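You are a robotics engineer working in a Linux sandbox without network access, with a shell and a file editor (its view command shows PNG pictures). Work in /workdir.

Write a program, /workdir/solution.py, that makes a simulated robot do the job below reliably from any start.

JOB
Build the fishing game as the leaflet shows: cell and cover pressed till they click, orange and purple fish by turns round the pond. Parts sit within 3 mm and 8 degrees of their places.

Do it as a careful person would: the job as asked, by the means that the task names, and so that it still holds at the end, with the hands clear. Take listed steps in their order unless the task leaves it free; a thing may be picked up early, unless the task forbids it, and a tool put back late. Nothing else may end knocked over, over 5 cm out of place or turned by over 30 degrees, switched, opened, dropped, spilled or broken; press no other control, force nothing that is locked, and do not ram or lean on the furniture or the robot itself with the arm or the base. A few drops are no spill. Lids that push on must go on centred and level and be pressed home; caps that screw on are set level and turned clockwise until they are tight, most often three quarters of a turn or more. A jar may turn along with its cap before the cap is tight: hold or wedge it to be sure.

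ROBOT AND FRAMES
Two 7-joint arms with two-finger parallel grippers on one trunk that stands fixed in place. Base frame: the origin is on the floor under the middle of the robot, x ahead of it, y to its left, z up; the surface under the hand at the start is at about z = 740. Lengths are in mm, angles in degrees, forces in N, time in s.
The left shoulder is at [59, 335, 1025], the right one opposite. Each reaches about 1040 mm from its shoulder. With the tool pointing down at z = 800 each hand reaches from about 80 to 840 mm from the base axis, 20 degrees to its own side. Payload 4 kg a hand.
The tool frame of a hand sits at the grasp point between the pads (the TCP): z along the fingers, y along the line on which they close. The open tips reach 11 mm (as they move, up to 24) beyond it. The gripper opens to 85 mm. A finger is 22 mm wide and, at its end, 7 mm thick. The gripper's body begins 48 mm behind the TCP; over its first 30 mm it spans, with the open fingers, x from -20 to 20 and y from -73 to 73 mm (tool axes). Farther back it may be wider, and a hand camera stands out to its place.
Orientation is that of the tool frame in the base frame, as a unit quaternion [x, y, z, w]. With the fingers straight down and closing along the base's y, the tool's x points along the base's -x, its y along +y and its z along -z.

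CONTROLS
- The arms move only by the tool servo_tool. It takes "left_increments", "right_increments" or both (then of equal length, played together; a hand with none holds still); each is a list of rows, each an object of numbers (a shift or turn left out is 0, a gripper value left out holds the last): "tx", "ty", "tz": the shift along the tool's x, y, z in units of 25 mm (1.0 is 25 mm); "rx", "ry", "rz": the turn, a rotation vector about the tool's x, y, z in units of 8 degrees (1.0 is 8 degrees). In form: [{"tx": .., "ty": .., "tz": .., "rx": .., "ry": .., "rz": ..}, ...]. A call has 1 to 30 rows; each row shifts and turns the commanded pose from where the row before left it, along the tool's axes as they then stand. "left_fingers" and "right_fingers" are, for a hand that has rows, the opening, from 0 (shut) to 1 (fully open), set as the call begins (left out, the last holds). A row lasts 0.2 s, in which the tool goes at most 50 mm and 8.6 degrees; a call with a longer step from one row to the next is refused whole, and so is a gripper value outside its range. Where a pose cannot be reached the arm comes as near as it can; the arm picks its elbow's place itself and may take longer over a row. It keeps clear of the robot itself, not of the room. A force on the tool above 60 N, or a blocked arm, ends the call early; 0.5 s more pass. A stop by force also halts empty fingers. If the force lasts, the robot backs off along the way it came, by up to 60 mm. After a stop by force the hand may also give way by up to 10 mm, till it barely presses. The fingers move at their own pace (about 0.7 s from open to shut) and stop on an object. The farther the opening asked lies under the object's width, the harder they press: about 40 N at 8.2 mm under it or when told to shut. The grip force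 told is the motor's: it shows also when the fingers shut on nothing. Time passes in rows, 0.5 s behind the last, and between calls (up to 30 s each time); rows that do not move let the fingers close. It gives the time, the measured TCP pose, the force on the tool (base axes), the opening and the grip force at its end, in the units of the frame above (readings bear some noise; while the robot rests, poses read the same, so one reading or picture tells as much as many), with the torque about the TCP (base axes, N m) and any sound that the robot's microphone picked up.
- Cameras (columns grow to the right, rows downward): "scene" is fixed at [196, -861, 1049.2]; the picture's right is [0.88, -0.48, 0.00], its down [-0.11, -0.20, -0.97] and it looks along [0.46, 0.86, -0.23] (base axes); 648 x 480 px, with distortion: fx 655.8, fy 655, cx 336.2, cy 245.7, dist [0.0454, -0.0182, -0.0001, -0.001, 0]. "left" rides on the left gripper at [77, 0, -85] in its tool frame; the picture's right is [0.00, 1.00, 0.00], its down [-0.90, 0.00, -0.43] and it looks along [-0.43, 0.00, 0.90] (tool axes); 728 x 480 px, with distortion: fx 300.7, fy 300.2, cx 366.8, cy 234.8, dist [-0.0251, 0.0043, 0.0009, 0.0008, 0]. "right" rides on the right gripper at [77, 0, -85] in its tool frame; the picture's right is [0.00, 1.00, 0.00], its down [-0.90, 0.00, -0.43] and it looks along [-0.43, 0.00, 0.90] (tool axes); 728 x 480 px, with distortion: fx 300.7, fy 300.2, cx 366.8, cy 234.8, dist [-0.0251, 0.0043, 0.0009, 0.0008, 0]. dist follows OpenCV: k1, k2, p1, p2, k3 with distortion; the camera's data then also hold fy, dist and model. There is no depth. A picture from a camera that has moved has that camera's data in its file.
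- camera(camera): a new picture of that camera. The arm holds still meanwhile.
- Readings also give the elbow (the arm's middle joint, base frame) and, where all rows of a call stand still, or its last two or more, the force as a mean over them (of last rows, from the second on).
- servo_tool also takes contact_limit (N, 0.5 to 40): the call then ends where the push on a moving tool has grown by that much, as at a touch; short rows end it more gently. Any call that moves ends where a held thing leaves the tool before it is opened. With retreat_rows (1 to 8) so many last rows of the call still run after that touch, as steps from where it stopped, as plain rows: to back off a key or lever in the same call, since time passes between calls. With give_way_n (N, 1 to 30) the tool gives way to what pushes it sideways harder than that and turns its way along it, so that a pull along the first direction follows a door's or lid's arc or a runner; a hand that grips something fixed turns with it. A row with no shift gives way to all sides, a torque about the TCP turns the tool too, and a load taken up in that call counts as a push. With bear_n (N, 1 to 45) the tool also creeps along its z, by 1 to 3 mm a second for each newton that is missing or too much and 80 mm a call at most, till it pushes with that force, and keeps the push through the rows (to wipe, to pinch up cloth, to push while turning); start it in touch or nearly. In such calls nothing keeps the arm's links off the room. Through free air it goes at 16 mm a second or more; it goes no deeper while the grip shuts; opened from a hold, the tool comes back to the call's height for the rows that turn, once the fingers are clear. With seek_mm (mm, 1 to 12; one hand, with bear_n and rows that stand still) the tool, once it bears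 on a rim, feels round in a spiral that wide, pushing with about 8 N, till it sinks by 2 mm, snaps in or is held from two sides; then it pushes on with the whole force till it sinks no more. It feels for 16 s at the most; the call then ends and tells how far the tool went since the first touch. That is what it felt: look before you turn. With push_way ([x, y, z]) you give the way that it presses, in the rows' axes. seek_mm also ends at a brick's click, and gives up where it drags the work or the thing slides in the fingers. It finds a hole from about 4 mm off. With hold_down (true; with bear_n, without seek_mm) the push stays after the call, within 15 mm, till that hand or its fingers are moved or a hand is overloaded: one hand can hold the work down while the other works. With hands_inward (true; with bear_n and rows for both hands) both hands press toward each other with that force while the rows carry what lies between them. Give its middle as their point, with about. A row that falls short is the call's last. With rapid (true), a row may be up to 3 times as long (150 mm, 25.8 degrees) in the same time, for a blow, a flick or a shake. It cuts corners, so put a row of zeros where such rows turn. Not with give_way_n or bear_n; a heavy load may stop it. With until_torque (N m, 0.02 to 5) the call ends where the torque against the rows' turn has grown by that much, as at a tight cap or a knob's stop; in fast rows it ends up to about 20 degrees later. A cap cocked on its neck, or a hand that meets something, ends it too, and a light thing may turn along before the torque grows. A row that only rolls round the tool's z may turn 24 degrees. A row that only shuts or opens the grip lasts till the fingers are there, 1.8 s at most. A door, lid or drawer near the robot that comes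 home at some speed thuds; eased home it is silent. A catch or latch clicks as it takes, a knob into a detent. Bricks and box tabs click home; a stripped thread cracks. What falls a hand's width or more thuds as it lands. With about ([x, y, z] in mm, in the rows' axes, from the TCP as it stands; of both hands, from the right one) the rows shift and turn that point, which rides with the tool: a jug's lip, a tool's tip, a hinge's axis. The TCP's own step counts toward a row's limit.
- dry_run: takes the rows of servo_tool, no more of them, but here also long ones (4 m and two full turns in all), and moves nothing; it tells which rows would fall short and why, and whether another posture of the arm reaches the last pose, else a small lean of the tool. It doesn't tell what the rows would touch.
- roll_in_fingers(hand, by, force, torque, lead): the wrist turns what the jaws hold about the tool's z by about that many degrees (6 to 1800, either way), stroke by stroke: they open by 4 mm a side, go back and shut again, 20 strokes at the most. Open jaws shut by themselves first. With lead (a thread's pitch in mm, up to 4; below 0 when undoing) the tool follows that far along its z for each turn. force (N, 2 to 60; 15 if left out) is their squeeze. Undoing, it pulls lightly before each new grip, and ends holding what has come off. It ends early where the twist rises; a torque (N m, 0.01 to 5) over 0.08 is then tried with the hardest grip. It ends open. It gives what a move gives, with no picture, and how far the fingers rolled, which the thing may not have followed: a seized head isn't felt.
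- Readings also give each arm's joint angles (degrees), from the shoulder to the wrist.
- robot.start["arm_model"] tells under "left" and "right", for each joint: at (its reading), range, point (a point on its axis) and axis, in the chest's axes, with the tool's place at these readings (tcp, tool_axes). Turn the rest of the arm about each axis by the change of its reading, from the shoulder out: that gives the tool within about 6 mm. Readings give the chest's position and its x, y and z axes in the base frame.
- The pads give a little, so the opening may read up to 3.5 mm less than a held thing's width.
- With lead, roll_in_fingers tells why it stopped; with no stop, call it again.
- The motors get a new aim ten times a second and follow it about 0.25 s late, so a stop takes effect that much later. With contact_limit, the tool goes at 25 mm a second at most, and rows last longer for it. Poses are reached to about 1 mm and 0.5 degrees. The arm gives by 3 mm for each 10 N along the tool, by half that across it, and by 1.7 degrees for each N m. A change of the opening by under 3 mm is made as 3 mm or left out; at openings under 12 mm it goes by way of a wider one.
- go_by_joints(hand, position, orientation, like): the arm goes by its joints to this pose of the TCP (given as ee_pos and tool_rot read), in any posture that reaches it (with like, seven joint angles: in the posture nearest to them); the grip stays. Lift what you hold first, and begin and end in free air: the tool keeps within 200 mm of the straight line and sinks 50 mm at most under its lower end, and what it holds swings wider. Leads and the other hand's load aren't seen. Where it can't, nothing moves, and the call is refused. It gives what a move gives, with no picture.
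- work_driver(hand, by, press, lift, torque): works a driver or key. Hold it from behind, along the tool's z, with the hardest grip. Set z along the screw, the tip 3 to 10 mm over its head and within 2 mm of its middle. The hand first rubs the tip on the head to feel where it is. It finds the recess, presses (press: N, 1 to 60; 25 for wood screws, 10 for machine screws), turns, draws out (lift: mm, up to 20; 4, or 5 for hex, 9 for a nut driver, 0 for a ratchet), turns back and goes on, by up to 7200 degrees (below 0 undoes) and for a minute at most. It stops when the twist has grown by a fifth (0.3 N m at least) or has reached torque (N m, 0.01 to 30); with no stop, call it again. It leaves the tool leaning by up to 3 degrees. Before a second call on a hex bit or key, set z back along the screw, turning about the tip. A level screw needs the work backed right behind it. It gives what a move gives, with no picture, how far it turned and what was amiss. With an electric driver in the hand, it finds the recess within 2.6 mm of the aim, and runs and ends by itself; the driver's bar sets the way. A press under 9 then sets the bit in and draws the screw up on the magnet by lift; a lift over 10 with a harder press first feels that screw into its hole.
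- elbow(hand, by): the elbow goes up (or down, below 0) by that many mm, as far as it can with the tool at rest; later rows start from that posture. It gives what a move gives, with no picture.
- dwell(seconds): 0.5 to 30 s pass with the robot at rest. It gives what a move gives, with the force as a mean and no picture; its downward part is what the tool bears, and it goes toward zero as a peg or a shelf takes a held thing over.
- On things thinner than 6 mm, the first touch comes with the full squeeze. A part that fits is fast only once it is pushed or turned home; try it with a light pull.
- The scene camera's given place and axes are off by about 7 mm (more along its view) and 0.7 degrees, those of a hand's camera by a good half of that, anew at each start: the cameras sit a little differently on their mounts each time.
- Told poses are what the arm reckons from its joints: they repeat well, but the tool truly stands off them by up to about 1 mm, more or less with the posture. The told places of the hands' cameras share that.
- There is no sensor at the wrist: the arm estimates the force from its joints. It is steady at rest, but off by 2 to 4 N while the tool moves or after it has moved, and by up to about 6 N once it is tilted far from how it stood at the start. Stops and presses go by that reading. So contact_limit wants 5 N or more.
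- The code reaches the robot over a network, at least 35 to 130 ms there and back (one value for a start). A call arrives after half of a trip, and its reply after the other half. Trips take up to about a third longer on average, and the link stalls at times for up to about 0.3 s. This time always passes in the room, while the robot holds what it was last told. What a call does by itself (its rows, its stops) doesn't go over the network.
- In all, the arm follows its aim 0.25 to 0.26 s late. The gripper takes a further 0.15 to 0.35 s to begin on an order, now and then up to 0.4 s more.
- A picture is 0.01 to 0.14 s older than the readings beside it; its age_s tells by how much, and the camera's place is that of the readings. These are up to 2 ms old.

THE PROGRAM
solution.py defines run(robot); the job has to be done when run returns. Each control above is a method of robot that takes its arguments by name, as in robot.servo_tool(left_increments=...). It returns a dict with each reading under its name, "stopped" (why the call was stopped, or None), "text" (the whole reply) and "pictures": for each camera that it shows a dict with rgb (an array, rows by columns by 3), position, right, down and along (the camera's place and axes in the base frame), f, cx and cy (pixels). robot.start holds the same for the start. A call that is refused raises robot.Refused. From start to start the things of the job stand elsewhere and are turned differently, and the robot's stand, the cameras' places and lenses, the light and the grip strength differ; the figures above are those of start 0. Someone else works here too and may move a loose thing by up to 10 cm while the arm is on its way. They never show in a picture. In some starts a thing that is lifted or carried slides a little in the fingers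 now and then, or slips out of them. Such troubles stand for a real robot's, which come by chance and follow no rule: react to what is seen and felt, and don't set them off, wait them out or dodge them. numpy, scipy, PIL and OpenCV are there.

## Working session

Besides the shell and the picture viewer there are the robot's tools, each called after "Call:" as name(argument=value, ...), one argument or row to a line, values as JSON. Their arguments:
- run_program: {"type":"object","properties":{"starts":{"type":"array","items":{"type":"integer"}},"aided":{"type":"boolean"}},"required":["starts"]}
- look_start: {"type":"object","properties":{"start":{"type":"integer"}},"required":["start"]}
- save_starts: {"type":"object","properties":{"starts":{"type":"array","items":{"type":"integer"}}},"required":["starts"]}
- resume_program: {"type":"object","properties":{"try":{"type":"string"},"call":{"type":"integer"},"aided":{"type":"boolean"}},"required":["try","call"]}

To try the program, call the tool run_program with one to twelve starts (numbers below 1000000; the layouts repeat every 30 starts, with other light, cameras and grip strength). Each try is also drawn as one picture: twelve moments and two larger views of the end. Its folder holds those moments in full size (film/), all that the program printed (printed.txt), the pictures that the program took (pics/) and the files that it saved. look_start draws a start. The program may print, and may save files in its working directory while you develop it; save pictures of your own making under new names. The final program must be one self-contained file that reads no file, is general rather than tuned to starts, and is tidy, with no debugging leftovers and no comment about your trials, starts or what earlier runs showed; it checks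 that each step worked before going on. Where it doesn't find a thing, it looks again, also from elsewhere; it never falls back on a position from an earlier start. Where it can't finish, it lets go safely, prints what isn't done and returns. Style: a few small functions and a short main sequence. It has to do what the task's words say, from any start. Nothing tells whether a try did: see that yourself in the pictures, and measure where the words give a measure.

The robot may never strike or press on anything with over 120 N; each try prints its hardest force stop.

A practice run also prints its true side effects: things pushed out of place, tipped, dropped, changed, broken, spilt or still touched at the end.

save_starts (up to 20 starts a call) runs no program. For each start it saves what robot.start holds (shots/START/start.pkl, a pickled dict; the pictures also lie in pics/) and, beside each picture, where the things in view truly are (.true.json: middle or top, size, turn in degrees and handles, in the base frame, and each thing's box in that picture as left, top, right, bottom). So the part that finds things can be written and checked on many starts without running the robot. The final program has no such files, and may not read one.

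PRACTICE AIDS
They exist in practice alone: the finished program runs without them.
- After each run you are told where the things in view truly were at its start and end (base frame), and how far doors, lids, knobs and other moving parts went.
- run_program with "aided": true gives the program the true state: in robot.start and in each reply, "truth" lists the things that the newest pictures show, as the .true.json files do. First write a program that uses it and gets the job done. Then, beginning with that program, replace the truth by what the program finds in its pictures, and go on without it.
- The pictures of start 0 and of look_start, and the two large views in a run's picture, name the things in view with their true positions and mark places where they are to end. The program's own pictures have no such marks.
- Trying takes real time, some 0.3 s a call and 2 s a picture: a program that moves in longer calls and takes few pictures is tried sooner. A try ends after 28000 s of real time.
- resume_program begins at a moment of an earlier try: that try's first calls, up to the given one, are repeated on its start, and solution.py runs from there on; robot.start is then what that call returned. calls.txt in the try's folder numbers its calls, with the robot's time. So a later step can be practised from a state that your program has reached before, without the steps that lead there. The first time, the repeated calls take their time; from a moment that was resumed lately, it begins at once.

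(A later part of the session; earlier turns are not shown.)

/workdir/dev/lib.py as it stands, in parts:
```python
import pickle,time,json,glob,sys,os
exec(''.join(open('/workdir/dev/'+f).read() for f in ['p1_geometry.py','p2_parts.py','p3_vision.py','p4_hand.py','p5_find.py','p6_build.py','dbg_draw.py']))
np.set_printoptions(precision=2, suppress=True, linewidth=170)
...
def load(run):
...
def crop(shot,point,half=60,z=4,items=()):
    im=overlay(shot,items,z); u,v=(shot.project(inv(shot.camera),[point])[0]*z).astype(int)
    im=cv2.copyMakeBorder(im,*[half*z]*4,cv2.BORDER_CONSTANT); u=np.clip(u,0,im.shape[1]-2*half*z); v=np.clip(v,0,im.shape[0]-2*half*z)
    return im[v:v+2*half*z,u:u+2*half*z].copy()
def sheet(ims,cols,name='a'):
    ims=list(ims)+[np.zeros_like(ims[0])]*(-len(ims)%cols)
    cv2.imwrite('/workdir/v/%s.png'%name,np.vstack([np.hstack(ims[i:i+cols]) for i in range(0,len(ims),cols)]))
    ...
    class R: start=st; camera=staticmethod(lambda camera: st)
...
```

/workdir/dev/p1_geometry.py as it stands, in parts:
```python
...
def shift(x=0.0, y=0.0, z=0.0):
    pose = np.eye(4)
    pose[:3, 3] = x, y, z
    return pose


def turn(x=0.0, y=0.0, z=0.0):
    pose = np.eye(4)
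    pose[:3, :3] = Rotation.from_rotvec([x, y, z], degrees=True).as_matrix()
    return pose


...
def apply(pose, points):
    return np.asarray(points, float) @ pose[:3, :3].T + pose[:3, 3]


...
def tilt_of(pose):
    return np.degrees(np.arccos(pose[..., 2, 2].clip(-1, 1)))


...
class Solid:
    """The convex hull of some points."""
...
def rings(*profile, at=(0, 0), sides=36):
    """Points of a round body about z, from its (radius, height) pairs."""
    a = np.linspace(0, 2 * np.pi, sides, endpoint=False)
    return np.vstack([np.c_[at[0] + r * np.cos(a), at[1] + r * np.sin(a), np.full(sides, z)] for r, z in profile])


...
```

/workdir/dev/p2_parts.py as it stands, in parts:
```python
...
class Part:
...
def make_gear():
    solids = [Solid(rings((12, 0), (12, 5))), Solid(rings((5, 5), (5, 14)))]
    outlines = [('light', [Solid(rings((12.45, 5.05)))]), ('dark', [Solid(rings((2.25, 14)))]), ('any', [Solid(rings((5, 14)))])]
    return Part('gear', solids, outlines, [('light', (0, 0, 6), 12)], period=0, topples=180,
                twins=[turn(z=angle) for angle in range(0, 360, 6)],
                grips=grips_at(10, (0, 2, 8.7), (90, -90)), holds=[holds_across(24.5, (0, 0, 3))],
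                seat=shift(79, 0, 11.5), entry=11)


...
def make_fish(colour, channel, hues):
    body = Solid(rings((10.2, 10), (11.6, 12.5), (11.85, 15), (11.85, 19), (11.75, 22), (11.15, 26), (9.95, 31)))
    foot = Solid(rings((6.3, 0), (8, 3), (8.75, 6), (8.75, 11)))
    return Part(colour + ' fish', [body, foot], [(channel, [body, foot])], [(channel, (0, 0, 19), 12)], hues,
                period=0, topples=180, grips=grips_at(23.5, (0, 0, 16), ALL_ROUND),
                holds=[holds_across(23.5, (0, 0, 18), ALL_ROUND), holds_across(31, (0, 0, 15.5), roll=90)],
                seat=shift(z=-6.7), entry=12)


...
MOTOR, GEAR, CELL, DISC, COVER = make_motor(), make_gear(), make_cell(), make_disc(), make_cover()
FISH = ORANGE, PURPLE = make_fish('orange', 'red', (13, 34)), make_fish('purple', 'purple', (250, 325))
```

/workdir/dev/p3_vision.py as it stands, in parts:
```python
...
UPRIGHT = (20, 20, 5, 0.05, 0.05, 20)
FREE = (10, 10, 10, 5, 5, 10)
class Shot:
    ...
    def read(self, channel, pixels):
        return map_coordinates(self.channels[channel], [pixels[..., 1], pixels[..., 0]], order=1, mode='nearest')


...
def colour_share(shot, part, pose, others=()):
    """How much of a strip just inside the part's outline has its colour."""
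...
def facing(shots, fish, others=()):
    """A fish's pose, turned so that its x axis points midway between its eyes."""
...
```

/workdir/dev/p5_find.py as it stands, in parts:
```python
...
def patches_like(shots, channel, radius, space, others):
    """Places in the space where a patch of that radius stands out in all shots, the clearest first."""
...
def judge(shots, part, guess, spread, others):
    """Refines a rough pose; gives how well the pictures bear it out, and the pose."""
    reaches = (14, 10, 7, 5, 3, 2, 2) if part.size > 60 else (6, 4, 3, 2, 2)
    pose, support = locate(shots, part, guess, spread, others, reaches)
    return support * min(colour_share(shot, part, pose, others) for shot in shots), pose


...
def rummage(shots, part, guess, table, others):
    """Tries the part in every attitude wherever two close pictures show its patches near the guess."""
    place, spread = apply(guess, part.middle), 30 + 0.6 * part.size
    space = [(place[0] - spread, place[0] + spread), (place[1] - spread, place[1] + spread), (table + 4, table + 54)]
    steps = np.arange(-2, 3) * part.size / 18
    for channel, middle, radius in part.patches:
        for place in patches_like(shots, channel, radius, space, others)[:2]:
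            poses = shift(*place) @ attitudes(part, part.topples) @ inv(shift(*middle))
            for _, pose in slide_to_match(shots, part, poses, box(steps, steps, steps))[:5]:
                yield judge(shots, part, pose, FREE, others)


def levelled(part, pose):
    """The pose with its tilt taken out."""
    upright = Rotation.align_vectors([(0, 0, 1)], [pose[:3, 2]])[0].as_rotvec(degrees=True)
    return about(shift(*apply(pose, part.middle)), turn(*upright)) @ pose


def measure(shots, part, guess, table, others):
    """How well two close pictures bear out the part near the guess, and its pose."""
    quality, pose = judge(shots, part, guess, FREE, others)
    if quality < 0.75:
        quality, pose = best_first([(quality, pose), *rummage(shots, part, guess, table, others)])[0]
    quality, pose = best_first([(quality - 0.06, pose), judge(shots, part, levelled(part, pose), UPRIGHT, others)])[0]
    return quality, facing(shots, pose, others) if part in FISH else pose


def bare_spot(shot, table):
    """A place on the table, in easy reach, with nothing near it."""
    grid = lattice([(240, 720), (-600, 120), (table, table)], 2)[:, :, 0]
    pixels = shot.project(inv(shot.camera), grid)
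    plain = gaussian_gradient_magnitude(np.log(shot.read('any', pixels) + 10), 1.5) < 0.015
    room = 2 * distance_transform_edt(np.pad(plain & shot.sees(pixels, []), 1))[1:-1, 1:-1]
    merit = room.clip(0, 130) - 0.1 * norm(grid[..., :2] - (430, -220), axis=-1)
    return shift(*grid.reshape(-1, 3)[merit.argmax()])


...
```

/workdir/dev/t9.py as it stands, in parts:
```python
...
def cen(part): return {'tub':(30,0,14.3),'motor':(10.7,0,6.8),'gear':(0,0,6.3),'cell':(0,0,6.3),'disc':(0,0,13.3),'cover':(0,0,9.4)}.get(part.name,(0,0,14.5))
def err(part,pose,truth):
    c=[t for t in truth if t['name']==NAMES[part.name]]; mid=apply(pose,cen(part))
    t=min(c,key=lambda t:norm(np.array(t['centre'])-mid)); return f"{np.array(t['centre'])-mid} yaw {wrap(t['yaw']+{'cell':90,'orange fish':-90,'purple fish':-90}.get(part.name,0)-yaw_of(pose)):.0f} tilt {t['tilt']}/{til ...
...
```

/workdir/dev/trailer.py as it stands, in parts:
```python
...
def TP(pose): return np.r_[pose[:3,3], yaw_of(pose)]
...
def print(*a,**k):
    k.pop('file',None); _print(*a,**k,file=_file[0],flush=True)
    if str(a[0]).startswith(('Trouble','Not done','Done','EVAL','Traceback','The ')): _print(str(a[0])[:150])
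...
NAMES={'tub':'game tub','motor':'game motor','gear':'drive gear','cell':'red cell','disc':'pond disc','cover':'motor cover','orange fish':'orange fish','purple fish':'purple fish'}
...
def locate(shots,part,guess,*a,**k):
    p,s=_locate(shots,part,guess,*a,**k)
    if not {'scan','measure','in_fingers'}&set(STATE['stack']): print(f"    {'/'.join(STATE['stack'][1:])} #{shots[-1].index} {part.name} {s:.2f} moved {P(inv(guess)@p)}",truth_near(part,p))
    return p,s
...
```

```bash
cd /workdir/runs; cat $(ls -d * | tail -1)/log.txt | grep -v "track_tub\|HEARD" | cut -c1-170 | head -150
```

```text
    scan #1 [(0.98, 594, -85)]
    measure #3 tub q=0.99 [593.84 -86.43 740.86 -94.68] truth-est [ 0.61  0.34 -0.15] yaw -0 tilt 0/0 
    spot [394.   -10.   741.18]
    mount [ 1.2   1.05  1.95  0.44 -0.11 -0.33] tub [593.76 -86.27 741.18 -94.61]
== motor t=54.1 call 19
    scan #8 [(0.77, 503, -278), (0.36, 798, -167), (0.16, 784, -179), (0.11, 756, -354)]
    measure #10 motor q=0.82 [ 503.97 -278.24  740.68   25.83] truth-est [0.4  0.58 0.52] yaw 0 tilt 0/0 
    plan cost 5 goal [ 561.52 -178.83  747.56   -4.61] tilt 0 width 24 leans 0 0
    pick #11 motor 0.91 moved [ 0.14 -0.24 -0.01 -0.01 -0.    0.03] truth-est [0.17 0.72 0.53] yaw 0 tilt 0/0
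    picked: tool yaw 116 lean 0 gap 25.2
    INJECTED DROP at [ 561.7 -179.   804.9] call 35
Trouble: injected drop
    empty_hand done, call 36
    measure #13 motor q=0.42 [ 561.66 -177.84  747.47   -0.  ] truth-est [ 0.64 -0.16 -0.27] yaw 0 tilt 0/0 RUMMAGED
    scan #14 [(0.56, 564, -173), (0.23, 783, -176), (0.13, 581, -157)]
    measure #16 motor q=0.45 [ 561.99 -177.52  746.91   -0.23] truth-est [ 0.44 -0.32  0.09] yaw 0 tilt 0/1 RUMMAGED
    measure #18 motor q=0.44 [ 806.01 -120.15  735.87  179.37] truth-est [-232.02  -54.13    6.05] yaw -179 tilt 0/55 RUMMAGED
    measure #20 motor q=0.45 [ 561.55 -177.98  747.5     0.24] truth-est [ 0.76 -0.06 -0.3 ] yaw -0 tilt 0/0 RUMMAGED
== gear t=161.2 call 54
    scan #21 [(0.76, 443, -318), (0.27, 576, 9), (0.25, 645, -162), (0.22, 820, -244), (0.15, 611, 13)]
    measure #23 gear q=0.76 [ 443.78 -318.11  740.24  -12.76] truth-est [0.22 0.11 0.46] yaw -58 tilt 0/0 
    plan cost 1 goal [ 587.34 -165.09  752.64  -94.52] tilt 0 width 10 leans 0 0
    pick #24 gear 0.65 moved [-0.    0.17  0.02  0.    0.    0.  ] truth-est [0.06 0.07 0.44] yaw 8 tilt 0/0
    picked: tool yaw 11 lean 0 gap 10.1
    INJECTED DROP at [ 569.1 -186.3  815.9] call 70
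Trouble: injected drop
    empty_hand done, call 71
    measure #26 gear q=0.77 [ 541.97 -203.24  757.05    1.71] truth-est [-3.64  0.07  9.07] yaw -76 tilt 0/144 RUMMAGED
    spot [ 402.   -430.    741.18]
    plan cost 507 goal [ 399.46 -439.18  753.63   74.52] tilt 90 width 24 leans 29 45
    pick #28 gear 0.71 moved [-0.45 -0.69 -0.1  -0.48  0.45 -0.92] truth-est [-3.5   0.82  9.07] yaw -40 tilt 0/144
    let go at [120.35 -41.53  16.71 -74.63 142.71  48.78] F [0.8, -0.5, 4.0]
Trouble: the fingers did not close on the gear
    empty_hand done, call 86
    measure #30 gear q=0.72 [ 542.37 -200.75  757.64  -37.52] truth-est [-2.84 -0.31  8.61] yaw -50 tilt 0/146 
    scan #31 [(0.73, 632, -112)]
    measure #33 tub q=0.83 [ 632.89 -112.87  740.98 -117.24] truth-est [ 0.84  0.55 -0.28] yaw 0 tilt 0/0 
Trouble: the tub has moved
    empty_hand done, call 97
    measure #35 gear q=0.60 [ 542.82 -199.99  756.89  -55.71] truth-est [-3.09  0.25  9.34] yaw -32 tilt 0/146 RUMMAGED
    spot [404.   -66.   741.18]
    plan cost 511 goal [398.14 -58.49 753.63 127.94] tilt 90 width 24 leans 28 50
    pick #37 gear 0.63 moved [-0.52 -0.32 -0.09  0.98 -1.   -2.09] truth-est [-3.21 -0.5   9.34] yaw 151 tilt 0/146
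    let go at [ 116.61  -39.45   16.1  -131.71  -65.72  -13.7 ] F [-2.8, -2.1, 8.5]
Trouble: the fingers did not close on the gear
    empty_hand done, call 112
    measure #39 gear q=0.72 [ 545.52 -199.57  755.25   39.89] truth-est [-4.21 -2.5   9.42] yaw -126 tilt 0/126 RUMMAGED
    spot [400.   -48.   741.18]
    plan cost 436 goal [406.13 -55.29 753.63 130.09] tilt 90 width 24 leans 24 20
    pick #41 gear 0.73 moved [-0.3  -0.29  0.54 -1.71 -0.63 -1.31] truth-est [-4.79 -2.8   9.42] yaw -124 tilt 0/126
    picked: tool yaw 39 lean 24 gap 25.2
    in_fingers #42 0.48 moved [ 0.41 -0.09 -1.09  0.   -0.   -0.  ] truth-est [ 6.59 -6.15  5.01] yaw -114 tilt 32/90
    let go at [  59.59 -229.38    6.26   84.78   58.22  -84.26] F [-2.6, -2.3, 5.9]
    set_down done, call 131
    measure #44 gear q=0.80 [405.02 -55.11 739.94 -11.56] truth-est [-0.02  0.11  0.76] yaw 22 tilt 0/0 RUMMAGED
    plan cost 2 goal [ 599.48 -181.64  752.78 -118.46] tilt 0 width 10 leans 0 0
    pick #45 gear 0.65 moved [ 0.04  0.27  0.02  0.   -0.   -0.  ] truth-est [-0.23 -0.07  0.74] yaw 52 tilt 0/0
    picked: tool yaw 48 lean 0 gap 10.1
    in_fingers #46 0.89 moved [0.07 0.17 0.01 0.07 0.02 0.  ] truth-est [0.03 0.62 0.52] yaw 51 tilt 0/0
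    scan #47 [(0.99, 638, -120)]
    measure #49 tub q=0.95 [ 638.69 -121.11  740.93 -133.33] truth-est [ 0.9   0.93 -0.21] yaw 0 tilt 0/0 
    in_fingers #50 0.70 moved [-0.07 -9.35 10.01 -9.45 -0.18 -0.05] truth-est [ 5.85 -5.44 -8.8 ] yaw 51 tilt 0/9
    in_fingers #51 0.85 moved [ 0.04  0.01  0.02  0.02 -0.01 -0.  ] truth-est [ 7.14 -6.01 -7.59] yaw 51 tilt 9/0
    in_fingers #52 0.69 moved [-0.06 -1.48 -0.28 -0.   -0.02 -0.  ] truth-est [ 6.53 -5.88 -7.34] yaw 59 tilt 11/0
    in_fingers #53 0.68 moved [-0.03  0.03 -0.02 -0.02 -0.01 -0.  ] truth-est [ 7.35 -5.79 -6.81] yaw 60 tilt 12/0
    in_fingers #54 0.65 moved [ 0.01 -0.   -0.02 -0.02 -0.01 -0.  ] truth-est [ 6.35 -5.56 -6.59] yaw 60 tilt 11/0
    in_fingers #55 0.69 moved [ 0.01  0.01 -0.   -0.04 -0.01 -0.  ] truth-est [ 6.56 -6.1  -6.37] yaw 61 tilt 12/0
    in_fingers #56 0.69 moved [-0.12 -0.03 -0.03 -0.01 -0.02 -0.  ] truth-est [ 6.76 -5.83 -6.8 ] yaw 62 tilt 12/0
    in_fingers #57 0.68 moved [ 0.11 -0.02 -0.01 -0.03  0.02  0.  ] truth-est [ 6.33 -6.06 -6.28] yaw 63 tilt 12/0
    in_fingers #58 0.69 moved [-0.11 -0.   -0.02 -0.02 -0.01 -0.  ] truth-est [ 6.44 -6.08 -6.74] yaw 64 tilt 12/0
Trouble: the gear does not go into its seat
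    in_fingers #59 0.70 moved [ 0.15  0.24  0.06 -0.08  0.01  0.  ] truth-est [ 6.19 -5.54 -6.23] yaw 64 tilt 14/0
    let go at [ 110.33 -223.07    8.77    0.65    0.12   -0.21] F [-0.8, -2.5, 3.0]
    set_down done, call 198
    empty_hand done, call 198
    measure #61 gear q=0.81 [406.12 -53.2  740.38   9.66] truth-est [-0.12  0.2   0.32] yaw -77 tilt 0/0 RUMMAGED
    plan cost 2 goal [ 584.66 -178.02  752.67 -133.29] tilt 0 width 10 leans 0 0
    pick #62 gear 0.65 moved [-0.09  0.2   0.01  0.   -0.   -0.  ] truth-est [-0.17 -0.01  0.3 ] yaw -29 tilt 0/0
    picked: tool yaw 51 lean 0 gap 9.7
    in_fingers #63 0.70 moved [0.14 0.35 0.02 0.07 0.01 0.  ] truth-est [0.32 0.55 1.18] yaw -26 tilt 2/0
    let go at [79.52 -0.22 10.68 -0.28 -0.27 -0.02] F [-0.3, -0.3, 2.6]
    measure #65 gear q=0.70 [ 584.22 -177.72  752.33 -129.58] truth-est [-0.22 -0.28  0.37] yaw -29 tilt 0/0 RUMMAGED
== cell t=448.4 call 220
    scan #66 [(0.83, 674, -412)]
    measure #68 cell q=0.90 [ 674.91 -413.55  740.88  -17.54] truth-est [ 0.09  0.55 -0.18] yaw 1 tilt 0/0 
    plan cost 3 goal [ 559.84 -206.83  747.65  -43.43] tilt 0 width 14 leans 0 0
    pick #69 cell 0.94 moved [-0.26  0.11 -0.04  0.    0.    0.28] truth-est [ 0.3   0.37 -0.15] yaw 0 tilt 0/0
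    picked: tool yaw -17 lean 0 gap 14.5
    INJECTED DROP at [ 560.6 -205.5  801.1] call 236
Trouble: injected drop
    empty_hand done, call 237
    measure #71 cell q=0.89 [ 555.29 -197.51  753.88  -57.01] truth-est [-0.3  -0.64  0.23] yaw 13 tilt 21/39 RUMMAGED
    plan cost 29 goal [ 559.83 -206.67  747.59  -43.43] tilt 0 width 14 leans 14 8
    pick #72 cell 0.98 moved [ 0.25 -0.14  0.12 -0.11  0.02  0.27] truth-est [-0.14 -0.14  0.32] yaw 0 tilt 21/22
    picked: tool yaw -44 lean 14 gap 14.5
    in_fingers #73 1.00 moved [ 0.11 -0.22  0.04  0.02  0.01 -0.23] truth-est [0.08 0.37 0.56] yaw -0 tilt 2/0
    let go at [117.23   2.27  10.72  -0.02  -0.08  89.93] F [-0.4, 0.5, 2.7]
    measure #75 cell q=0.88 [ 559.21 -207.48  751.65  -43.01] truth-est [0.79 0.48 0.05] yaw -1 tilt 3/0 
    press done, call 266
    measure #78 cell q=0.73 [ 559.27 -207.59  747.88  -43.07] truth-est [ 0.73  0.59 -0.18] yaw 0 tilt 10/0 
== disc t=536.6 call 270
    scan #79 []
    scan #80 [(0.99, 588, 88)]
    measure #82 disc q=0.98 [588.75  87.95 740.87  45.58] truth-est [ 0.25  0.06 -0.17] yaw -121 tilt 0/0 
    plan cost 1 goal [ 638.16 -121.06  753.2  -133.34] tilt 0 width 22 leans 0 0
    pick #83 disc 0.97 moved [-0.    0.2   0.14 -0.01  0.    0.01] truth-est [ 0.11  0.2  -0.31] yaw 59 tilt 0/0
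    picked: tool yaw 46 lean 1 gap 21.6
    INJECTED DROP at [ 637.3 -122.   819. ] call 288
Trouble: injected drop
    empty_hand done, call 289
    measure #85 disc q=0.97 [ 638.31 -121.21  753.07 -133.52] truth-est [-0.31  0.22 -0.37] yaw 60 tilt 0/0 
== cover t=576.7 call 293
    scan #86 []
    scan #87 [(0.97, 735, -332)]
    measure #89 cover q=0.82 [ 735.41 -332.88  741.65  -79.92] truth-est [-0.41 -0.12 -1.05] yaw -0 tilt 0/0 
    plan cost 2 goal [ 569.4  -194.36  751.98 -133.33] tilt 0 width 59 leans 0 0
    pick #90 cover 1.00 moved [ 0.08 -0.06  0.14  0.01 -0.   -0.04] truth-est [-0.36 -0.03 -1.2 ] yaw -0 tilt 0/0
    picked: tool yaw 10 lean 0 gap 59.2
    INJECTED DROP at [ 652.8 -264.1  817.5] call 311
Trouble: injected drop
    empty_hand done, call 312
    measure #92 cover q=0.82 [ 670.47 -277.49  742.04  -99.43] truth-est [ 0.53  0.49 -1.44] yaw -1 tilt 0/0 RUMMAGED
    plan cost 3 goal [ 569.4  -194.36  751.98 -133.33] tilt 0 width 59 leans 0 0
    pick #93 cover 1.00 moved [ 0.17  0.32  0.05 -0.   -0.    0.03] truth-est [ 0.24  0.71 -1.49] yaw -1 tilt 0/0
    picked: tool yaw -9 lean 0 gap 59.2
    in_fingers #94 1.15 moved [-0.01 -0.61 -0.11 -0.03 -0.12 -0.1 ] truth-est [ 0.61 -0.58 -1.39] yaw 0 tilt 0/0
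    let go at [100.47  -0.12  12.39   0.16  -0.08   0.33] F [-2.8, 0.4, 2.1]
    measure #96 cover q=1.00 [ 569.08 -194.28  753.38 -132.98] truth-est [-0.09  0.27 -1.78] yaw -0 tilt 0/0 
    press done, call 342
    measure #99 cover q=1.00 [ 569.39 -194.25  751.94 -133.18] truth-est [ 0.61  0.25 -1.34] yaw 0 tilt 0/0 
== orange fish t=667.7 call 346
    scan #100 []
    scan #101 [(0.81, 733, 98), (0.77, 733, 54), (0.69, 733, 143)]
    measure #103 orange fish q=0.74 [729.69 140.08 744.26 129.01] truth-est [ 0.31 -0.08  0.24] yaw 1 tilt 0/0 
    plan cost 55 goal [625.56 -78.83 746.86 106.75] tilt 0 width 24 leans 22 22
    pick #104 orange fish 0.75 moved [-0.17  0.22  0.02 -0.    0.    0.  ] truth-est [0.38 0.19 0.22] yaw 1 tilt 0/0
    picked: tool yaw 39 lean 22 gap 23.9
    INJECTED DROP at [687.4  63.  830. ] call 364
Trouble: injected drop
    empty_hand done, call 365
    measure #106 orange fish q=0.89 [ 709.78  119.95  752.2  -175.5 ] truth-est [-1.34  0.3  -0.44] yaw 0 tilt 90/89 RUMMAGED
    spot [400.   -48.   741.18]
    plan cost 415 goal [390.02 -36.14 752.99 -49.91] tilt 90 width 24 leans 14 10
    pick #108 orange fish 1.00 moved [-0.19  0.28 -0.19  0.08  0.04 -0.  ] truth-est [-1.55  0.6  -0.48] yaw 1 tilt 90/89
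    picked: tool yaw 5 lean 14 gap 23.9
    in_fingers #109 1.13 moved [-0.01 -0.03  0.09 -0.03  0.07 -0.02] truth-est [ 1.08 -0.09 -1.21] yaw -0 tilt 91/90
    let go at [ 107.65 -238.86   11.36  -71.61   61.45   53.1 ] F [-2.7, -1.0, 0.7]
    set_down done, call 384
    measure #111 orange fish q=0.89 [390.27 -35.37 752.54 -49.89] truth-est [ 0.29 -0.63 -0.37] yaw 1 tilt 90/91 
    plan cost 252 goal [400.   -48.   741.18 -45.  ] tilt 0 width 24 leans 41 50
```

```bash
cd /workdir/runs; cat 013_start14/log.txt | grep -v "track_tub\|HEARD\|done, call\|Trouble: inj" | cut -c1-170 | sed -n '130,400p' | grep -v "in_fingers.* [01]\.[0-9][0-9] moved.*tilt [0-3]/[0-3]$\|let go\|picked"; ls -la --time-style=full-iso 013_start14 | head -5; ls -la --time-style=full-iso 013_start14/solution.py
```

```text
    pick #112 orange fish 1.00 moved [-0.27 -0.23 -0.26 -0.6   0.46 -0.01] truth-est [ 0.58 -0.72 -0.45] yaw 0 tilt 90/91
    measure #115 orange fish q=0.97 [399.73 -48.14 739.81 -33.69] truth-est [0.27 0.14 0.69] yaw -1 tilt 0/0 
    plan cost 1 goal [ 681.07 -131.04  746.86  -13.25] tilt 0 width 24 leans 0 0
    pick #116 orange fish 0.96 moved [ 0.38 -0.13  0.03 -0.    0.   -0.  ] truth-est [0.03 0.46 0.66] yaw -1 tilt 0/0
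    measure #119 orange fish q=0.94 [ 681.48 -131.23  746.02  -14.51] truth-est [0.52 0.23 0.48] yaw -0 tilt 0/0 
== orange fish t=811.6 call 423
    scan #120 [(0.78, 733, 54), (0.42, 739, 97)]
    measure #122 orange fish q=0.80 [ 727.14   96.11  747.58 -179.88] truth-est [0.31 0.15 0.11] yaw -0 tilt 34/32 
    spot [400.   -46.   741.18]
    plan cost 192 goal [ 400.    -46.    741.18 -120.  ] tilt 0 width 24 leans 21 45
    pick #124 orange fish 0.90 moved [ 0.27 -0.11 -0.17 -0.   -0.    0.  ] truth-est [0.62 0.04 0.1 ] yaw -0 tilt 34/32
Trouble: the fingers did not get down to the orange fish
    measure #126 orange fish q=0.83 [ 726.94   94.75  747.98 -166.13] truth-est [ 0.62  0.07 -0.01] yaw 0 tilt 34/34 
    spot [402.   -68.   741.18]
    plan cost 369 goal [402.   -68.   741.18 -75.  ] tilt 0 width 24 leans 20 50
    pick #128 orange fish 0.89 moved [-0.06 -0.03  0.05 -0.   -0.   -0.  ] truth-est [ 0.55  0.02 -0.02] yaw 0 tilt 34/34
    measure #131 orange fish q=1.00 [402.13 -66.92 740.08 -75.82] truth-est [-0.13 -0.08  0.42] yaw -0 tilt 0/0 
    plan cost 1 goal [ 608.47 -153.33  746.7  -133.19] tilt 0 width 24 leans 0 0
    pick #132 orange fish 0.96 moved [ 0.18 -0.09  0.02 -0.   -0.    0.  ] truth-est [-0.1   0.12  0.4 ] yaw -0 tilt 0/0
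    INJECTED DROP at [ 609.1 -152.8  811.2] call 470
    measure #134 orange fish q=1.00 [ 607.92 -153.02  746.2  -126.01] truth-est [0.08 0.02 0.3 ] yaw 0 tilt 0/0 
    plan cost 1 goal [ 608.37 -153.09  746.54 -133.2 ] tilt 0 width 24 leans 0 0
    pick #135 orange fish 0.95 moved [ 0.14  0.05  0.01 -0.    0.   -0.  ] truth-est [0.12 0.17 0.29] yaw 0 tilt 0/0
    measure #138 orange fish q=1.00 [ 609.09 -153.04  745.95 -132.45] truth-est [-0.09  0.04  0.55] yaw -1 tilt 0/0 
== orange fish t=941.2 call 493
    scan #139 [(0.17, 722, 43)]
    measure #141 orange fish q=0.77 [ 723.02   34.06  760.1  -112.3 ] truth-est [ 0.74  1.44 -0.8 ] yaw -1 tilt 86/87 RUMMAGED
    spot [402.   -62.   741.18]
    plan cost 409 goal [411.65 -74.13 753.03 -51.48] tilt 90 width 31 leans 22 0
    pick #143 orange fish 0.86 moved [ 0.18 -0.43 -0.25 -0.28 -0.11 -0.01] truth-est [ 1.2   1.53 -0.79] yaw -0 tilt 86/87
    in_fingers #144 0.96 moved [ 0.07  0.52  0.1   0.   -0.08 -0.01] truth-est [-0.31  1.06  0.02] yaw 1 tilt 91/90
    measure #146 orange fish q=0.84 [411.27 -73.91 752.35 -50.55] truth-est [-1.06  0.71 -0.31] yaw -0 tilt 90/90 
    plan cost 246 goal [402.   -62.   741.18 105.  ] tilt 0 width 24 leans 41 50
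    pick #147 orange fish 0.82 moved [ 0.09 -0.34 -0.07 -0.34 -0.04  0.  ] truth-est [-0.9   0.94 -0.36] yaw -0 tilt 90/90
    measure #150 orange fish q=0.96 [401.68 -62.05 739.75 101.25] truth-est [0.32 0.05 0.75] yaw 2 tilt 0/0 
    plan cost 1 goal [625.8  -79.07 746.48 106.77] tilt 0 width 24 leans 0 0
    pick #151 orange fish 1.00 moved [0.17 0.03 0.04 0.   0.   0.  ] truth-est [ 0.38 -0.11  0.71] yaw 2 tilt 0/0
    INJECTED DROP at [542.4 -72.5 829.1] call 547
    measure #153 orange fish q=0.73 [539.49 -71.89 752.12 145.97] truth-est [ 1.01 -0.08 -0.43] yaw 33 tilt 90/89 RUMMAGED
    spot [402.   -74.   741.18]
    plan cost 407 goal [411.39 -86.33 753.03 172.27] tilt 90 width 24 leans 2 0
    pick #155 orange fish 0.95 moved [ 0.27 -0.01  0.31 -0.03 -0.86 -0.02] truth-est [ 0.7  -0.14 -0.44] yaw 34 tilt 90/89
    in_fingers #156 1.10 moved [-0.12  0.    0.47  0.02  0.   -0.  ] truth-est [-0.48  1.24  0.32] yaw -89 tilt 91/90
    measure #158 orange fish q=0.94 [412.04 -86.77 752.36 131.14] truth-est [-0.23  1.25 -0.49] yaw -4 tilt 90/89 
    plan cost 244 goal [402.   -74.   741.18  -0.  ] tilt 0 width 24 leans 40 50
    pick #159 orange fish 0.97 moved [-0.49 -0.03  0.76 -0.09  0.67  0.01] truth-est [-0.02  0.46 -0.53] yaw -5 tilt 90/89
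    measure #162 orange fish q=0.95 [401.86 -74.05 739.93  -3.24] truth-est [0.14 0.05 0.57] yaw -1 tilt 0/0 
    plan cost 4 goal [626.09 -78.93 746.51 106.77] tilt 0 width 24 leans 0 0
    pick #163 orange fish 1.00 moved [-0.15 -0.04  0.02  0.    0.    0.  ] truth-est [0.29 0.07 0.54] yaw -1 tilt 0/0
    measure #166 orange fish q=1.00 [625.66 -78.63 746.27 105.39] truth-est [0.34 0.63 0.23] yaw 1 tilt 0/0 
== purple fish t=1182.1 call 609
    scan #167 [(0.77, 734, 8), (0.67, 733, -35)]
    measure #169 purple fish q=0.66 [ 730.11  -36.11  744.3  -154.47] truth-est [-0.11  0.11  0.2 ] yaw -1 tilt 0/0 RUMMAGED
    plan cost 17 goal [ 595.91 -111.07  746.57  166.84] tilt 0 width 24 leans 6 6
    pick #170 purple fish 0.85 moved [ 0.25 -0.1   0.02 -0.    0.    0.  ] truth-est [0.16 0.13 0.18] yaw -1 tilt 0/0
    INJECTED DROP at [ 593.1 -110.1  813.5] call 625
    measure #172 purple fish q=1.00 [ 595.81 -111.67  745.97  165.04] truth-est [ 0.19 -0.33  0.53] yaw -0 tilt 0/0 
== purple fish t=1223.3 call 630
    scan #173 [(0.78, 734, 8)]
    measure #175 purple fish q=0.55 [730.3    7.67 744.2  156.87] truth-est [-0.3   0.33  0.3 ] yaw -3 tilt 0/0 RUMMAGED
    plan cost 25 goal [668.64 -88.91 746.66  46.71] tilt 0 width 24 leans 10 10
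    pick #176 purple fish 0.85 moved [ 0.23  0.26 -0.   -0.   -0.   -0.  ] truth-est [0.01 0.48 0.3 ] yaw -3 tilt 0/0
    INJECTED DROP at [686.7 -57.4 829.4] call 646
    measure #178 purple fish q=0.78 [692.29 -54.36 739.98  85.54] truth-est [-0.29  0.36  0.52] yaw 1 tilt 0/0 RUMMAGED
    plan cost 1 goal [668.71 -89.2  746.54  46.72] tilt 0 width 24 leans 0 0
    pick #179 purple fish 0.93 moved [ 0.11 -0.06 -0.   -0.   -0.    0.  ] truth-est [-0.36  0.25  0.53] yaw 1 tilt 0/0
    measure #182 purple fish q=0.90 [668.38 -88.91 745.95  49.98] truth-est [-0.38 -0.09  0.55] yaw -1 tilt 0/0 
== purple fish t=1297.9 call 669
    scan #183 []
    scan #184 []
    scan #185 [(0.63, 737, -78)]
    measure #187 purple fish q=0.53 [ 730.09  -79.95  743.97 -106.33] truth-est [-0.09 -0.05  0.53] yaw 1 tilt 0/0 RUMMAGED
    plan cost 10 goal [ 651.34 -163.37  746.35  -73.26] tilt 0 width 24 leans 4 4
    pick #188 purple fish 0.88 moved [-0.04 -0.05 -0.    0.   -0.    0.  ] truth-est [-0.06 -0.1   0.54] yaw 1 tilt 0/0
    INJECTED DROP at [ 666.1 -147.7  829.4] call 689
    measure #190 purple fish q=0.00 [ 666.54 -149.81  752.27   99.51] truth-est [17.46 16.81 25.23] yaw -179 tilt 0/0 RUMMAGED
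    scan #191 [(0.47, 751, -131)]
    measure #193 purple fish q=0.00 [ 751.1  -131.9   741.19 -163.65] truth-est [-67.1   -1.1   36.31] yaw 85 tilt 0/0 RUMMAGED
    scan #194 [(0.34, 716, -149)]
    measure #196 purple fish q=0.68 [ 683.93 -133.72  777.18  -79.28] truth-est [0.07 0.72 0.32] yaw 0 tilt 0/0 RUMMAGED
    plan cost 0 goal [ 651.14 -163.53  746.45  -73.18] tilt 0 width 24 leans 0 0
    pick #197 purple fish 0.97 moved [-0.17 -0.05  0.01  0.   -0.   -0.  ] truth-est [0.15 0.56 0.31] yaw 0 tilt 0/0
    measure #200 purple fish q=0.96 [ 650.72 -162.68  746.03  -72.38] truth-est [ 0.28 -0.32  0.47] yaw -1 tilt 0/0 
== orange fish t=1406.8 call 724
    measure #202 orange fish q=0.93 [ 681.21 -131.16  746.29  -15.42] truth-est [-0.21  0.16  0.21] yaw 1 tilt 0/0 
== orange fish t=1413.3 call 728
    measure #204 orange fish q=1.00 [ 609.07 -152.87  746.22 -132.62] truth-est [-0.07 -0.13  0.28] yaw -0 tilt 0/0 
== orange fish t=1419.8 call 732
    measure #206 orange fish q=1.00 [626.57 -78.5  746.06 103.74] truth-est [-0.57  0.5   0.44] yaw 1 tilt 0/0 
== purple fish t=1426.6 call 736
    measure #208 purple fish q=1.00 [ 596.15 -111.06  745.91  164.76] truth-est [-0.15  0.06  0.59] yaw -1 tilt 0/0 
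== purple fish t=1434.3 call 740
    measure #210 purple fish q=0.89 [668.84 -89.39 746.04  49.06] truth-est [0.16 0.39 0.46] yaw -1 tilt 0/0 
== purple fish t=1442.2 call 744
    measure #212 purple fish q=0.98 [ 650.78 -162.68  746.06  -73.27] truth-est [ 0.22 -0.32  0.44] yaw 0 tilt 0/0 
EVAL ok mot 1.3/-3/0 gea 1.2/0/0 cel 0.1/0/0 dis 1.1/0/0 cov 0.4/0/0 ora 1.1/-1/0 pur 1.2/1/0 ora 0.9/0/0 pur 0.9/-3/0 ora 0.4/-2/0 pur 0.9/0/0
total 82180
drwxr-xr-x  4 agent agent     4096 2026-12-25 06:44:28.194898351 +0000 .
drwxr-xr-x 24 agent agent     4096 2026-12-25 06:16:55.646837951 +0000 ..
-rw-r--r--  1 agent agent    16498 1970-01-01 00:00:00.000000000 +0000 calls.txt
drwxr-xr-x  2 agent agent     4096 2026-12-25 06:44:28.122898348 +0000 film
-rw-r--r-- 1 agent agent 56556 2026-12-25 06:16:55.650375196 +0000 013_start14/solution.py
```

```bash
cd /workdir/dev; cat > t13.py <<'E'
exec(open('t9.py').read().split("L=load")[0])
L=load('013_start14'); ims=[]
for i,part in ((12,MOTOR),(13,MOTOR),(25,GEAR),(26,GEAR),(42,GEAR),(50,GEAR)):
    tag,s,truth,ld,tub=L[i]
    if i<40:
        k=i|1 if part is MOTOR else 26
        g=tub@part.seat if part is MOTOR else shift(542,-203,745)
        q,p=measure([L[k-1][1],L[k][1]],part,g,741.2,[]); print(q,[colour_share(x,part,p) for x in (L[k-1][1],L[k][1])])
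    else: p=s.tool@ld[1]
    ims.append(crop(s,apply(p,part.middle),55,4,[(part,p,[])]))
sheet(ims,3)
E
python t13.py
```

```text
0.4196696696696697 [np.float64(0.5972222222222222), np.float64(0.7972972972972973)]
0.4196696696696697 [np.float64(0.5972222222222222), np.float64(0.7972972972972973)]
0.7470175438596491 [np.float64(1.0), np.float64(1.0)]
0.7470175438596491 [np.float64(1.0), np.float64(1.0)]
```

View /workdir/v/a.png

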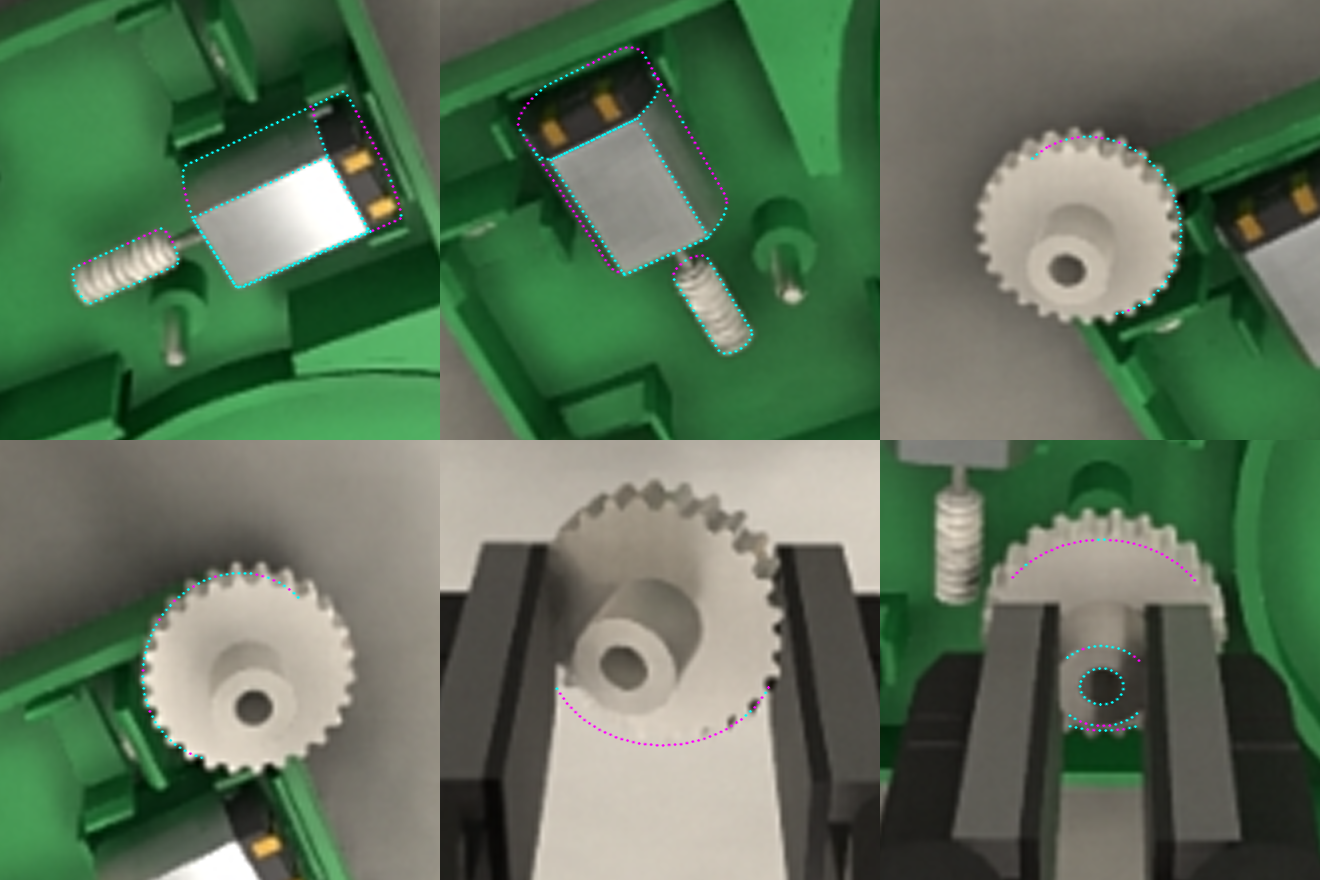

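```bash
cd /workdir/dev; cat > t14.py <<'E'
exec(open('t9.py').read().split("L=load")[0])
L=load('013_start14'); ims=[]
for i,g in ((175,(730,8,744)),(187,(730,-80,744)),(103,(730,140,744))):
    S=[L[i-1][1],L[i][1]]; part=PURPLE if i>150 else ORANGE
    p,q=locate(S,part,shift(*g),UPRIGHT); print(q,[colour_share(x,part,p) for x in S])
    for s in S: ims.append(crop(s,apply(p,part.middle),55,4,[(part,p,[])]))
sheet(ims,3)
E
python t14.py
```

```text
0.7870370370370371 [np.float64(0.75), np.float64(0.6915887850467289)]
0.7685185185185185 [np.float64(0.7777777777777778), np.float64(0.6944444444444444)]
0.8018018018018018 [np.float64(0.9369369369369369), np.float64(0.9196428571428571)]
```

View /workdir/v/a.png

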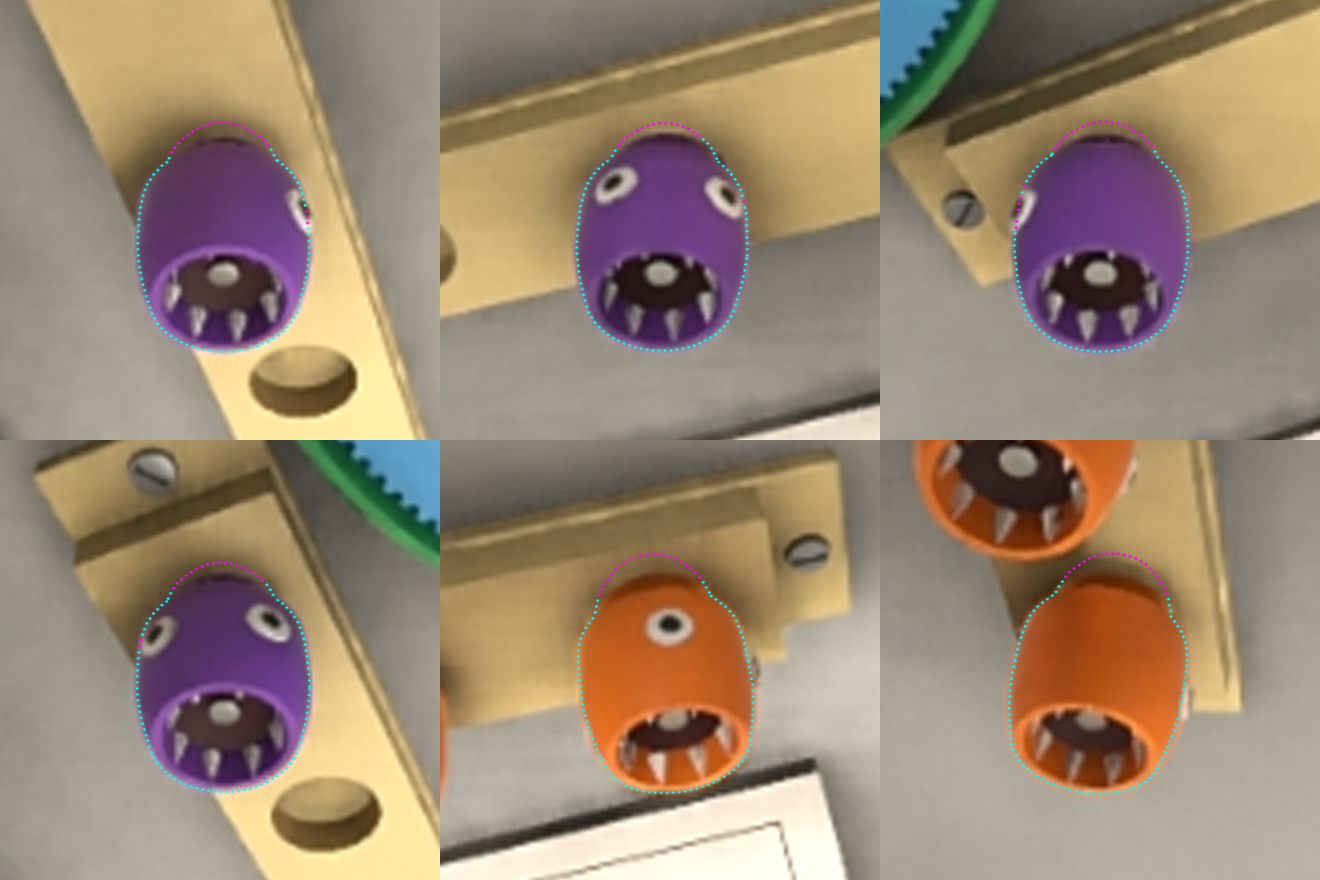

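```bash
cd /workdir/dev; python - <<'E'
s=open('p2_parts.py').read()
s=s.replace("""    outlines = [('light', [Solid(rings((12.45, 5.05)))]), ('dark', [Solid(rings((2.25, 14)))]), ('any', [Solid(rings((5, 14)))])]
""","""    faces, bores = ([Solid(rings((radius, z))) for z in heights] for radius, heights in ((12.45, (5.05, -0.05)), (2.25, (14, 0))))
    outlines = [('light', faces), ('dark', bores), ('any', [Solid(rings((5, 14)))])]
""")
s=s.replace("""    return Part(colour + ' fish', [body, foot], [(channel, [body, foot])], [(channel, (0, 0, 19), 12)], hues,
                period=0,""","""    outlines = [(channel, [body, foot]), ('any', [Solid(rings((8.8, 31)))])]
    return Part(colour + ' fish', [body, foot], outlines, [(channel, (0, 0, 19), 12)], hues,
                period=0,""")
open('p2_parts.py','w').write(s)
s=open('p5_find.py').read()
s=s.replace("    return support * min(colour_share(shot, part, pose, others) for shot in shots), pose","    return support * min(1, *(colour_share(shot, part, pose, others) / 0.65 for shot in shots)), pose")
s=s.replace("(table + 4, table + 54)","(table + 4, table + 62)")
a=s.index("def measure"); b=s.index("def bare_spot")
s=s[:a]+'''def measure(shots, part, guess, table, others):
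    """How well two close pictures bear out the part near the guess, and its pose. In doubt it counts as upright."""
    def likelihood(fitted):
        quality, pose = fitted
        sunk = apply(pose, part.points)[:, 2].min() < table - 3
        return quality - 0.04 * (tilt_of(pose) > 1) - 0.0007 * tilt_of(pose) - sunk

    fits = [judge(shots, part, guess, FREE, others)]
    if likelihood(fits[0]) < 0.68:
        fits += rummage(shots, part, guess, table, others)
    fits.append(judge(shots, part, levelled(part, max(fits, key=likelihood)[1]), UPRIGHT, others))
    best = max(fits, key=likelihood)
    return likelihood(best), facing(shots, best[1], others) if part in FISH else best[1]


'''+s[b:]
open('p5_find.py','w').write(s)
E
cat > t15.py <<'E'
exec(open('t9.py').read().split("L=load")[0])
PARTS={p.name:p for p in (MOTOR,GEAR,CELL,DISC,COVER,ORANGE,PURPLE)}
import re,collections
rng=np.random.default_rng(0); R=collections.defaultdict(list)
_rum=rummage
def rummage(*a): global RUM; RUM=1; return _rum(*a)
only=sys.argv[1].split(',')
for run in sys.argv[2:]:
    L=load(run); txt=open(glob.glob('/workdir/runs/%s*/log.txt'%run)[0]).read()
    for m in re.finditer(r'(?:measure|find|inspect) #(\d+) (motor|gear|cell|disc|cover|orange fish|purple fish)',txt):
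        i,part=int(m[1]),PARTS[m[2]]
        if only!=['all'] and part.name[:3] not in only: continue
        S=[L[i-1][1],L[i][1]]; truth=L[i][2]; tub=L[i][4]
        aimed=apply(S[1].camera,(0,0,170+.2*part.size))
        c=[t for t in truth if t['name']==NAMES[part.name]]
        if not c: continue
        t=min(c,key=lambda t:norm(np.array(t['centre'])-aimed))
        if norm(np.array(t['centre'])-aimed)>70: continue
        yaw=t['yaw']+{'cell':90,'orange fish':-90,'purple fish':-90}.get(part.name,0)+rng.uniform(-5,5)
        g=shift(*aimed)@turn(z=yaw)@inv(shift(*part.middle)); RUM=0; t0=time.time()
        q,p=measure(S,part,g,tub[2,3],[]); e=np.array(t['centre'])-apply(p,cen(part)); dt=abs(tilt_of(p)-t['tilt'])*(part is not CELL)
        R[part.name].append([q,norm(e),dt,RUM,time.time()-t0])
        if q<0.6 or norm(e)>2 or dt>5: print(run,i,part.name,f'{q:.2f}',err(part,p,truth),RUM)
for k,v in R.items(): v=np.array(v); print(k,len(v),'q pct',np.percentile(v[:,0],[0,10,50]),'err',np.percentile(v[:,1],[50,90]),'rum',v[:,3].mean().round(2),'tmax',v[:,4].max().round(1))
E
export OMP_NUM_THREADS=1; (python t15.py all 013_start14 011_start4 011_start5 > /tmp/a.txt &  python t15.py all 011_start6 011_start7 011_start8 011_start9 011_start10 011_start11 011_start13 > /tmp/b.txt; wait); cat /tmp/a.txt /tmp/b.txt
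```

```text
013_start14 26 gear 0.58 [-0.07  0.34  0.31] yaw -74 tilt 0/0 1
013_start14 30 gear 0.45 [-31.44 -14.92   5.83] yaw -98 tilt 0/45 1
013_start14 111 orange fish 0.47 [-2.52  3.05 -2.07] yaw 178 tilt 90/107 1
motor 8 q pct [0.67 0.67 0.77] err [0.74 1.04] rum 0.88 tmax 21.8
gear 12 q pct [0.45 0.58 0.64] err [0.68 0.83] rum 1.0 tmax 1.7
cell 8 q pct [0.85 0.88 0.9 ] err [0.67 0.91] rum 0.38 tmax 3.3
disc 6 q pct [0.96 0.96 0.97] err [0.59 0.98] rum 0.0 tmax 0.2
cover 8 q pct [0.8  0.81 0.83] err [1.49 1.66] rum 0.12 tmax 4.5
orange fish 32 q pct [0.47 0.74 0.78] err [0.79 1.36] rum 0.38 tmax 1.9
purple fish 24 q pct [0.63 0.69 0.77] err [0.68 0.91] rum 0.5 tmax 1.9
011_start6 20 gear 0.54 [-0.29 -0.94  0.04] yaw -72 tilt 0/4 1
011_start6 68 purple fish 0.74 [-0.51  0.33  0.63] yaw 0 tilt 0/3 1
011_start8 54 orange fish 0.79 [0.38 0.39 0.26] yaw 2 tilt 0/0 1
011_start8 56 orange fish 0.70 [ 0.19 -0.19  0.56] yaw 80 tilt 0/3 1
011_start8 84 purple fish 0.83 [0.95 0.42 1.12] yaw -1 tilt 33/35 1
011_start10 71 purple fish 0.79 [0.04 0.24 0.26] yaw -0 tilt 0/3 1
011_start10 78 purple fish 0.81 [0.11 0.07 0.19] yaw 1 tilt 0/0 1
011_start11 79 purple fish 0.80 [-0.14 -0.41  0.84] yaw 0 tilt 0/0 1
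motor 15 q pct [0.69 0.7  0.84] err [1.08 1.34] rum 0.87 tmax 20.3
gear 14 q pct [0.54 0.62 0.65] err [0.59 0.94] rum 1.0 tmax 2.2
cell 14 q pct [0.86 0.87 0.9 ] err [0.72 0.94] rum 0.86 tmax 3.9
disc 12 q pct [0.95 0.96 0.98] err [0.63 0.98] rum 0.0 tmax 0.2
cover 10 q pct [0.79 0.8  0.82] err [1.31 1.45] rum 0.0 tmax 0.1
orange fish 31 q pct [0.7  0.75 0.77] err [0.83 1.31] rum 0.77 tmax 2.7
purple fish 41 q pct [0.64 0.71 0.78] err [ 0.93 43.6 ] rum 0.88 tmax 2.2
```

```bash
cd /workdir/dev; cat > t14.py <<'E'
exec(open('t9.py').read().split("L=load")[0])
L=load('013_start14'); ims=[]
for i,part,g in ((30,GEAR,shift(541,-203,757)),(111,ORANGE,shift(390.3,-35.4,752.5)@turn(z=-49.9)@turn(y=90)),(23,GEAR,shift(443.8,-318.1,740.2)),(187,PURPLE,shift(730,-80,744))):
    S=[L[i-1][1],L[i][1]]
    p,q=locate(S,part,g,FREE); print(q,[colour_share(x,part,p) for x in S],TP(p))
    for s in S: ims.append(crop(s,apply(p,part.middle),45,4,[(part,p,[])]))
    ch,mid,r=part.patches[0]; c=apply(p,mid); print(c,patches_like(S,ch,r,[(c[0]-45,c[0]+45),(c[1]-45,c[1]+45),(745,803)],[])[:4].tolist())
sheet(ims,4)
E
python t14.py
```

```text
0.6122448979591837 [np.float64(1.0), np.float64(1.0)] [ 543.07 -201.08  754.56   -2.37]
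[ 542.95 -201.17  760.55] [[542.9525701712925, -198.16919964126734, 757.0], [569.9525701712925, -186.16919964126734, 760.0], [587.9525701712925, -198.16919964126734, 802.0], [521.9525701712925, -186.16919964126734, 802.0]]
0.9130434782608695 [np.float64(1.0), np.float64(1.0)] [390.22 -35.45 752.58 -48.95]
[402.7  -49.78 752.39] [[399.69733111117296, -43.78199945346506, 751.0]]
0.6961325966850829 [np.float64(1.0), np.float64(1.0)] [ 444.03 -317.99  740.28    2.86]
[ 443.9  -318.04  746.28] [[440.8974305920682, -315.0446142338846, 748.0], [488.8974305920682, -345.0446142338846, 751.0], [419.8974305920682, -294.0446142338846, 802.0], [464.8974305920682, -273.0446142338846, 802.0]]
0.7764705882352941 [np.float64(0.7706422018348624), np.float64(0.6851851851851852)] [729.7  -80.46 744.16  -1.9 ]
[730.02 -80.02 763.15] [[730.0230322447652, -77.01781567969127, 757.0], [685.0230322447652, -125.01781567969127, 769.0], [685.0230322447652, -110.01781567969127, 745.0], [697.0230322447652, -62.01781567969127, 802.0]]
```

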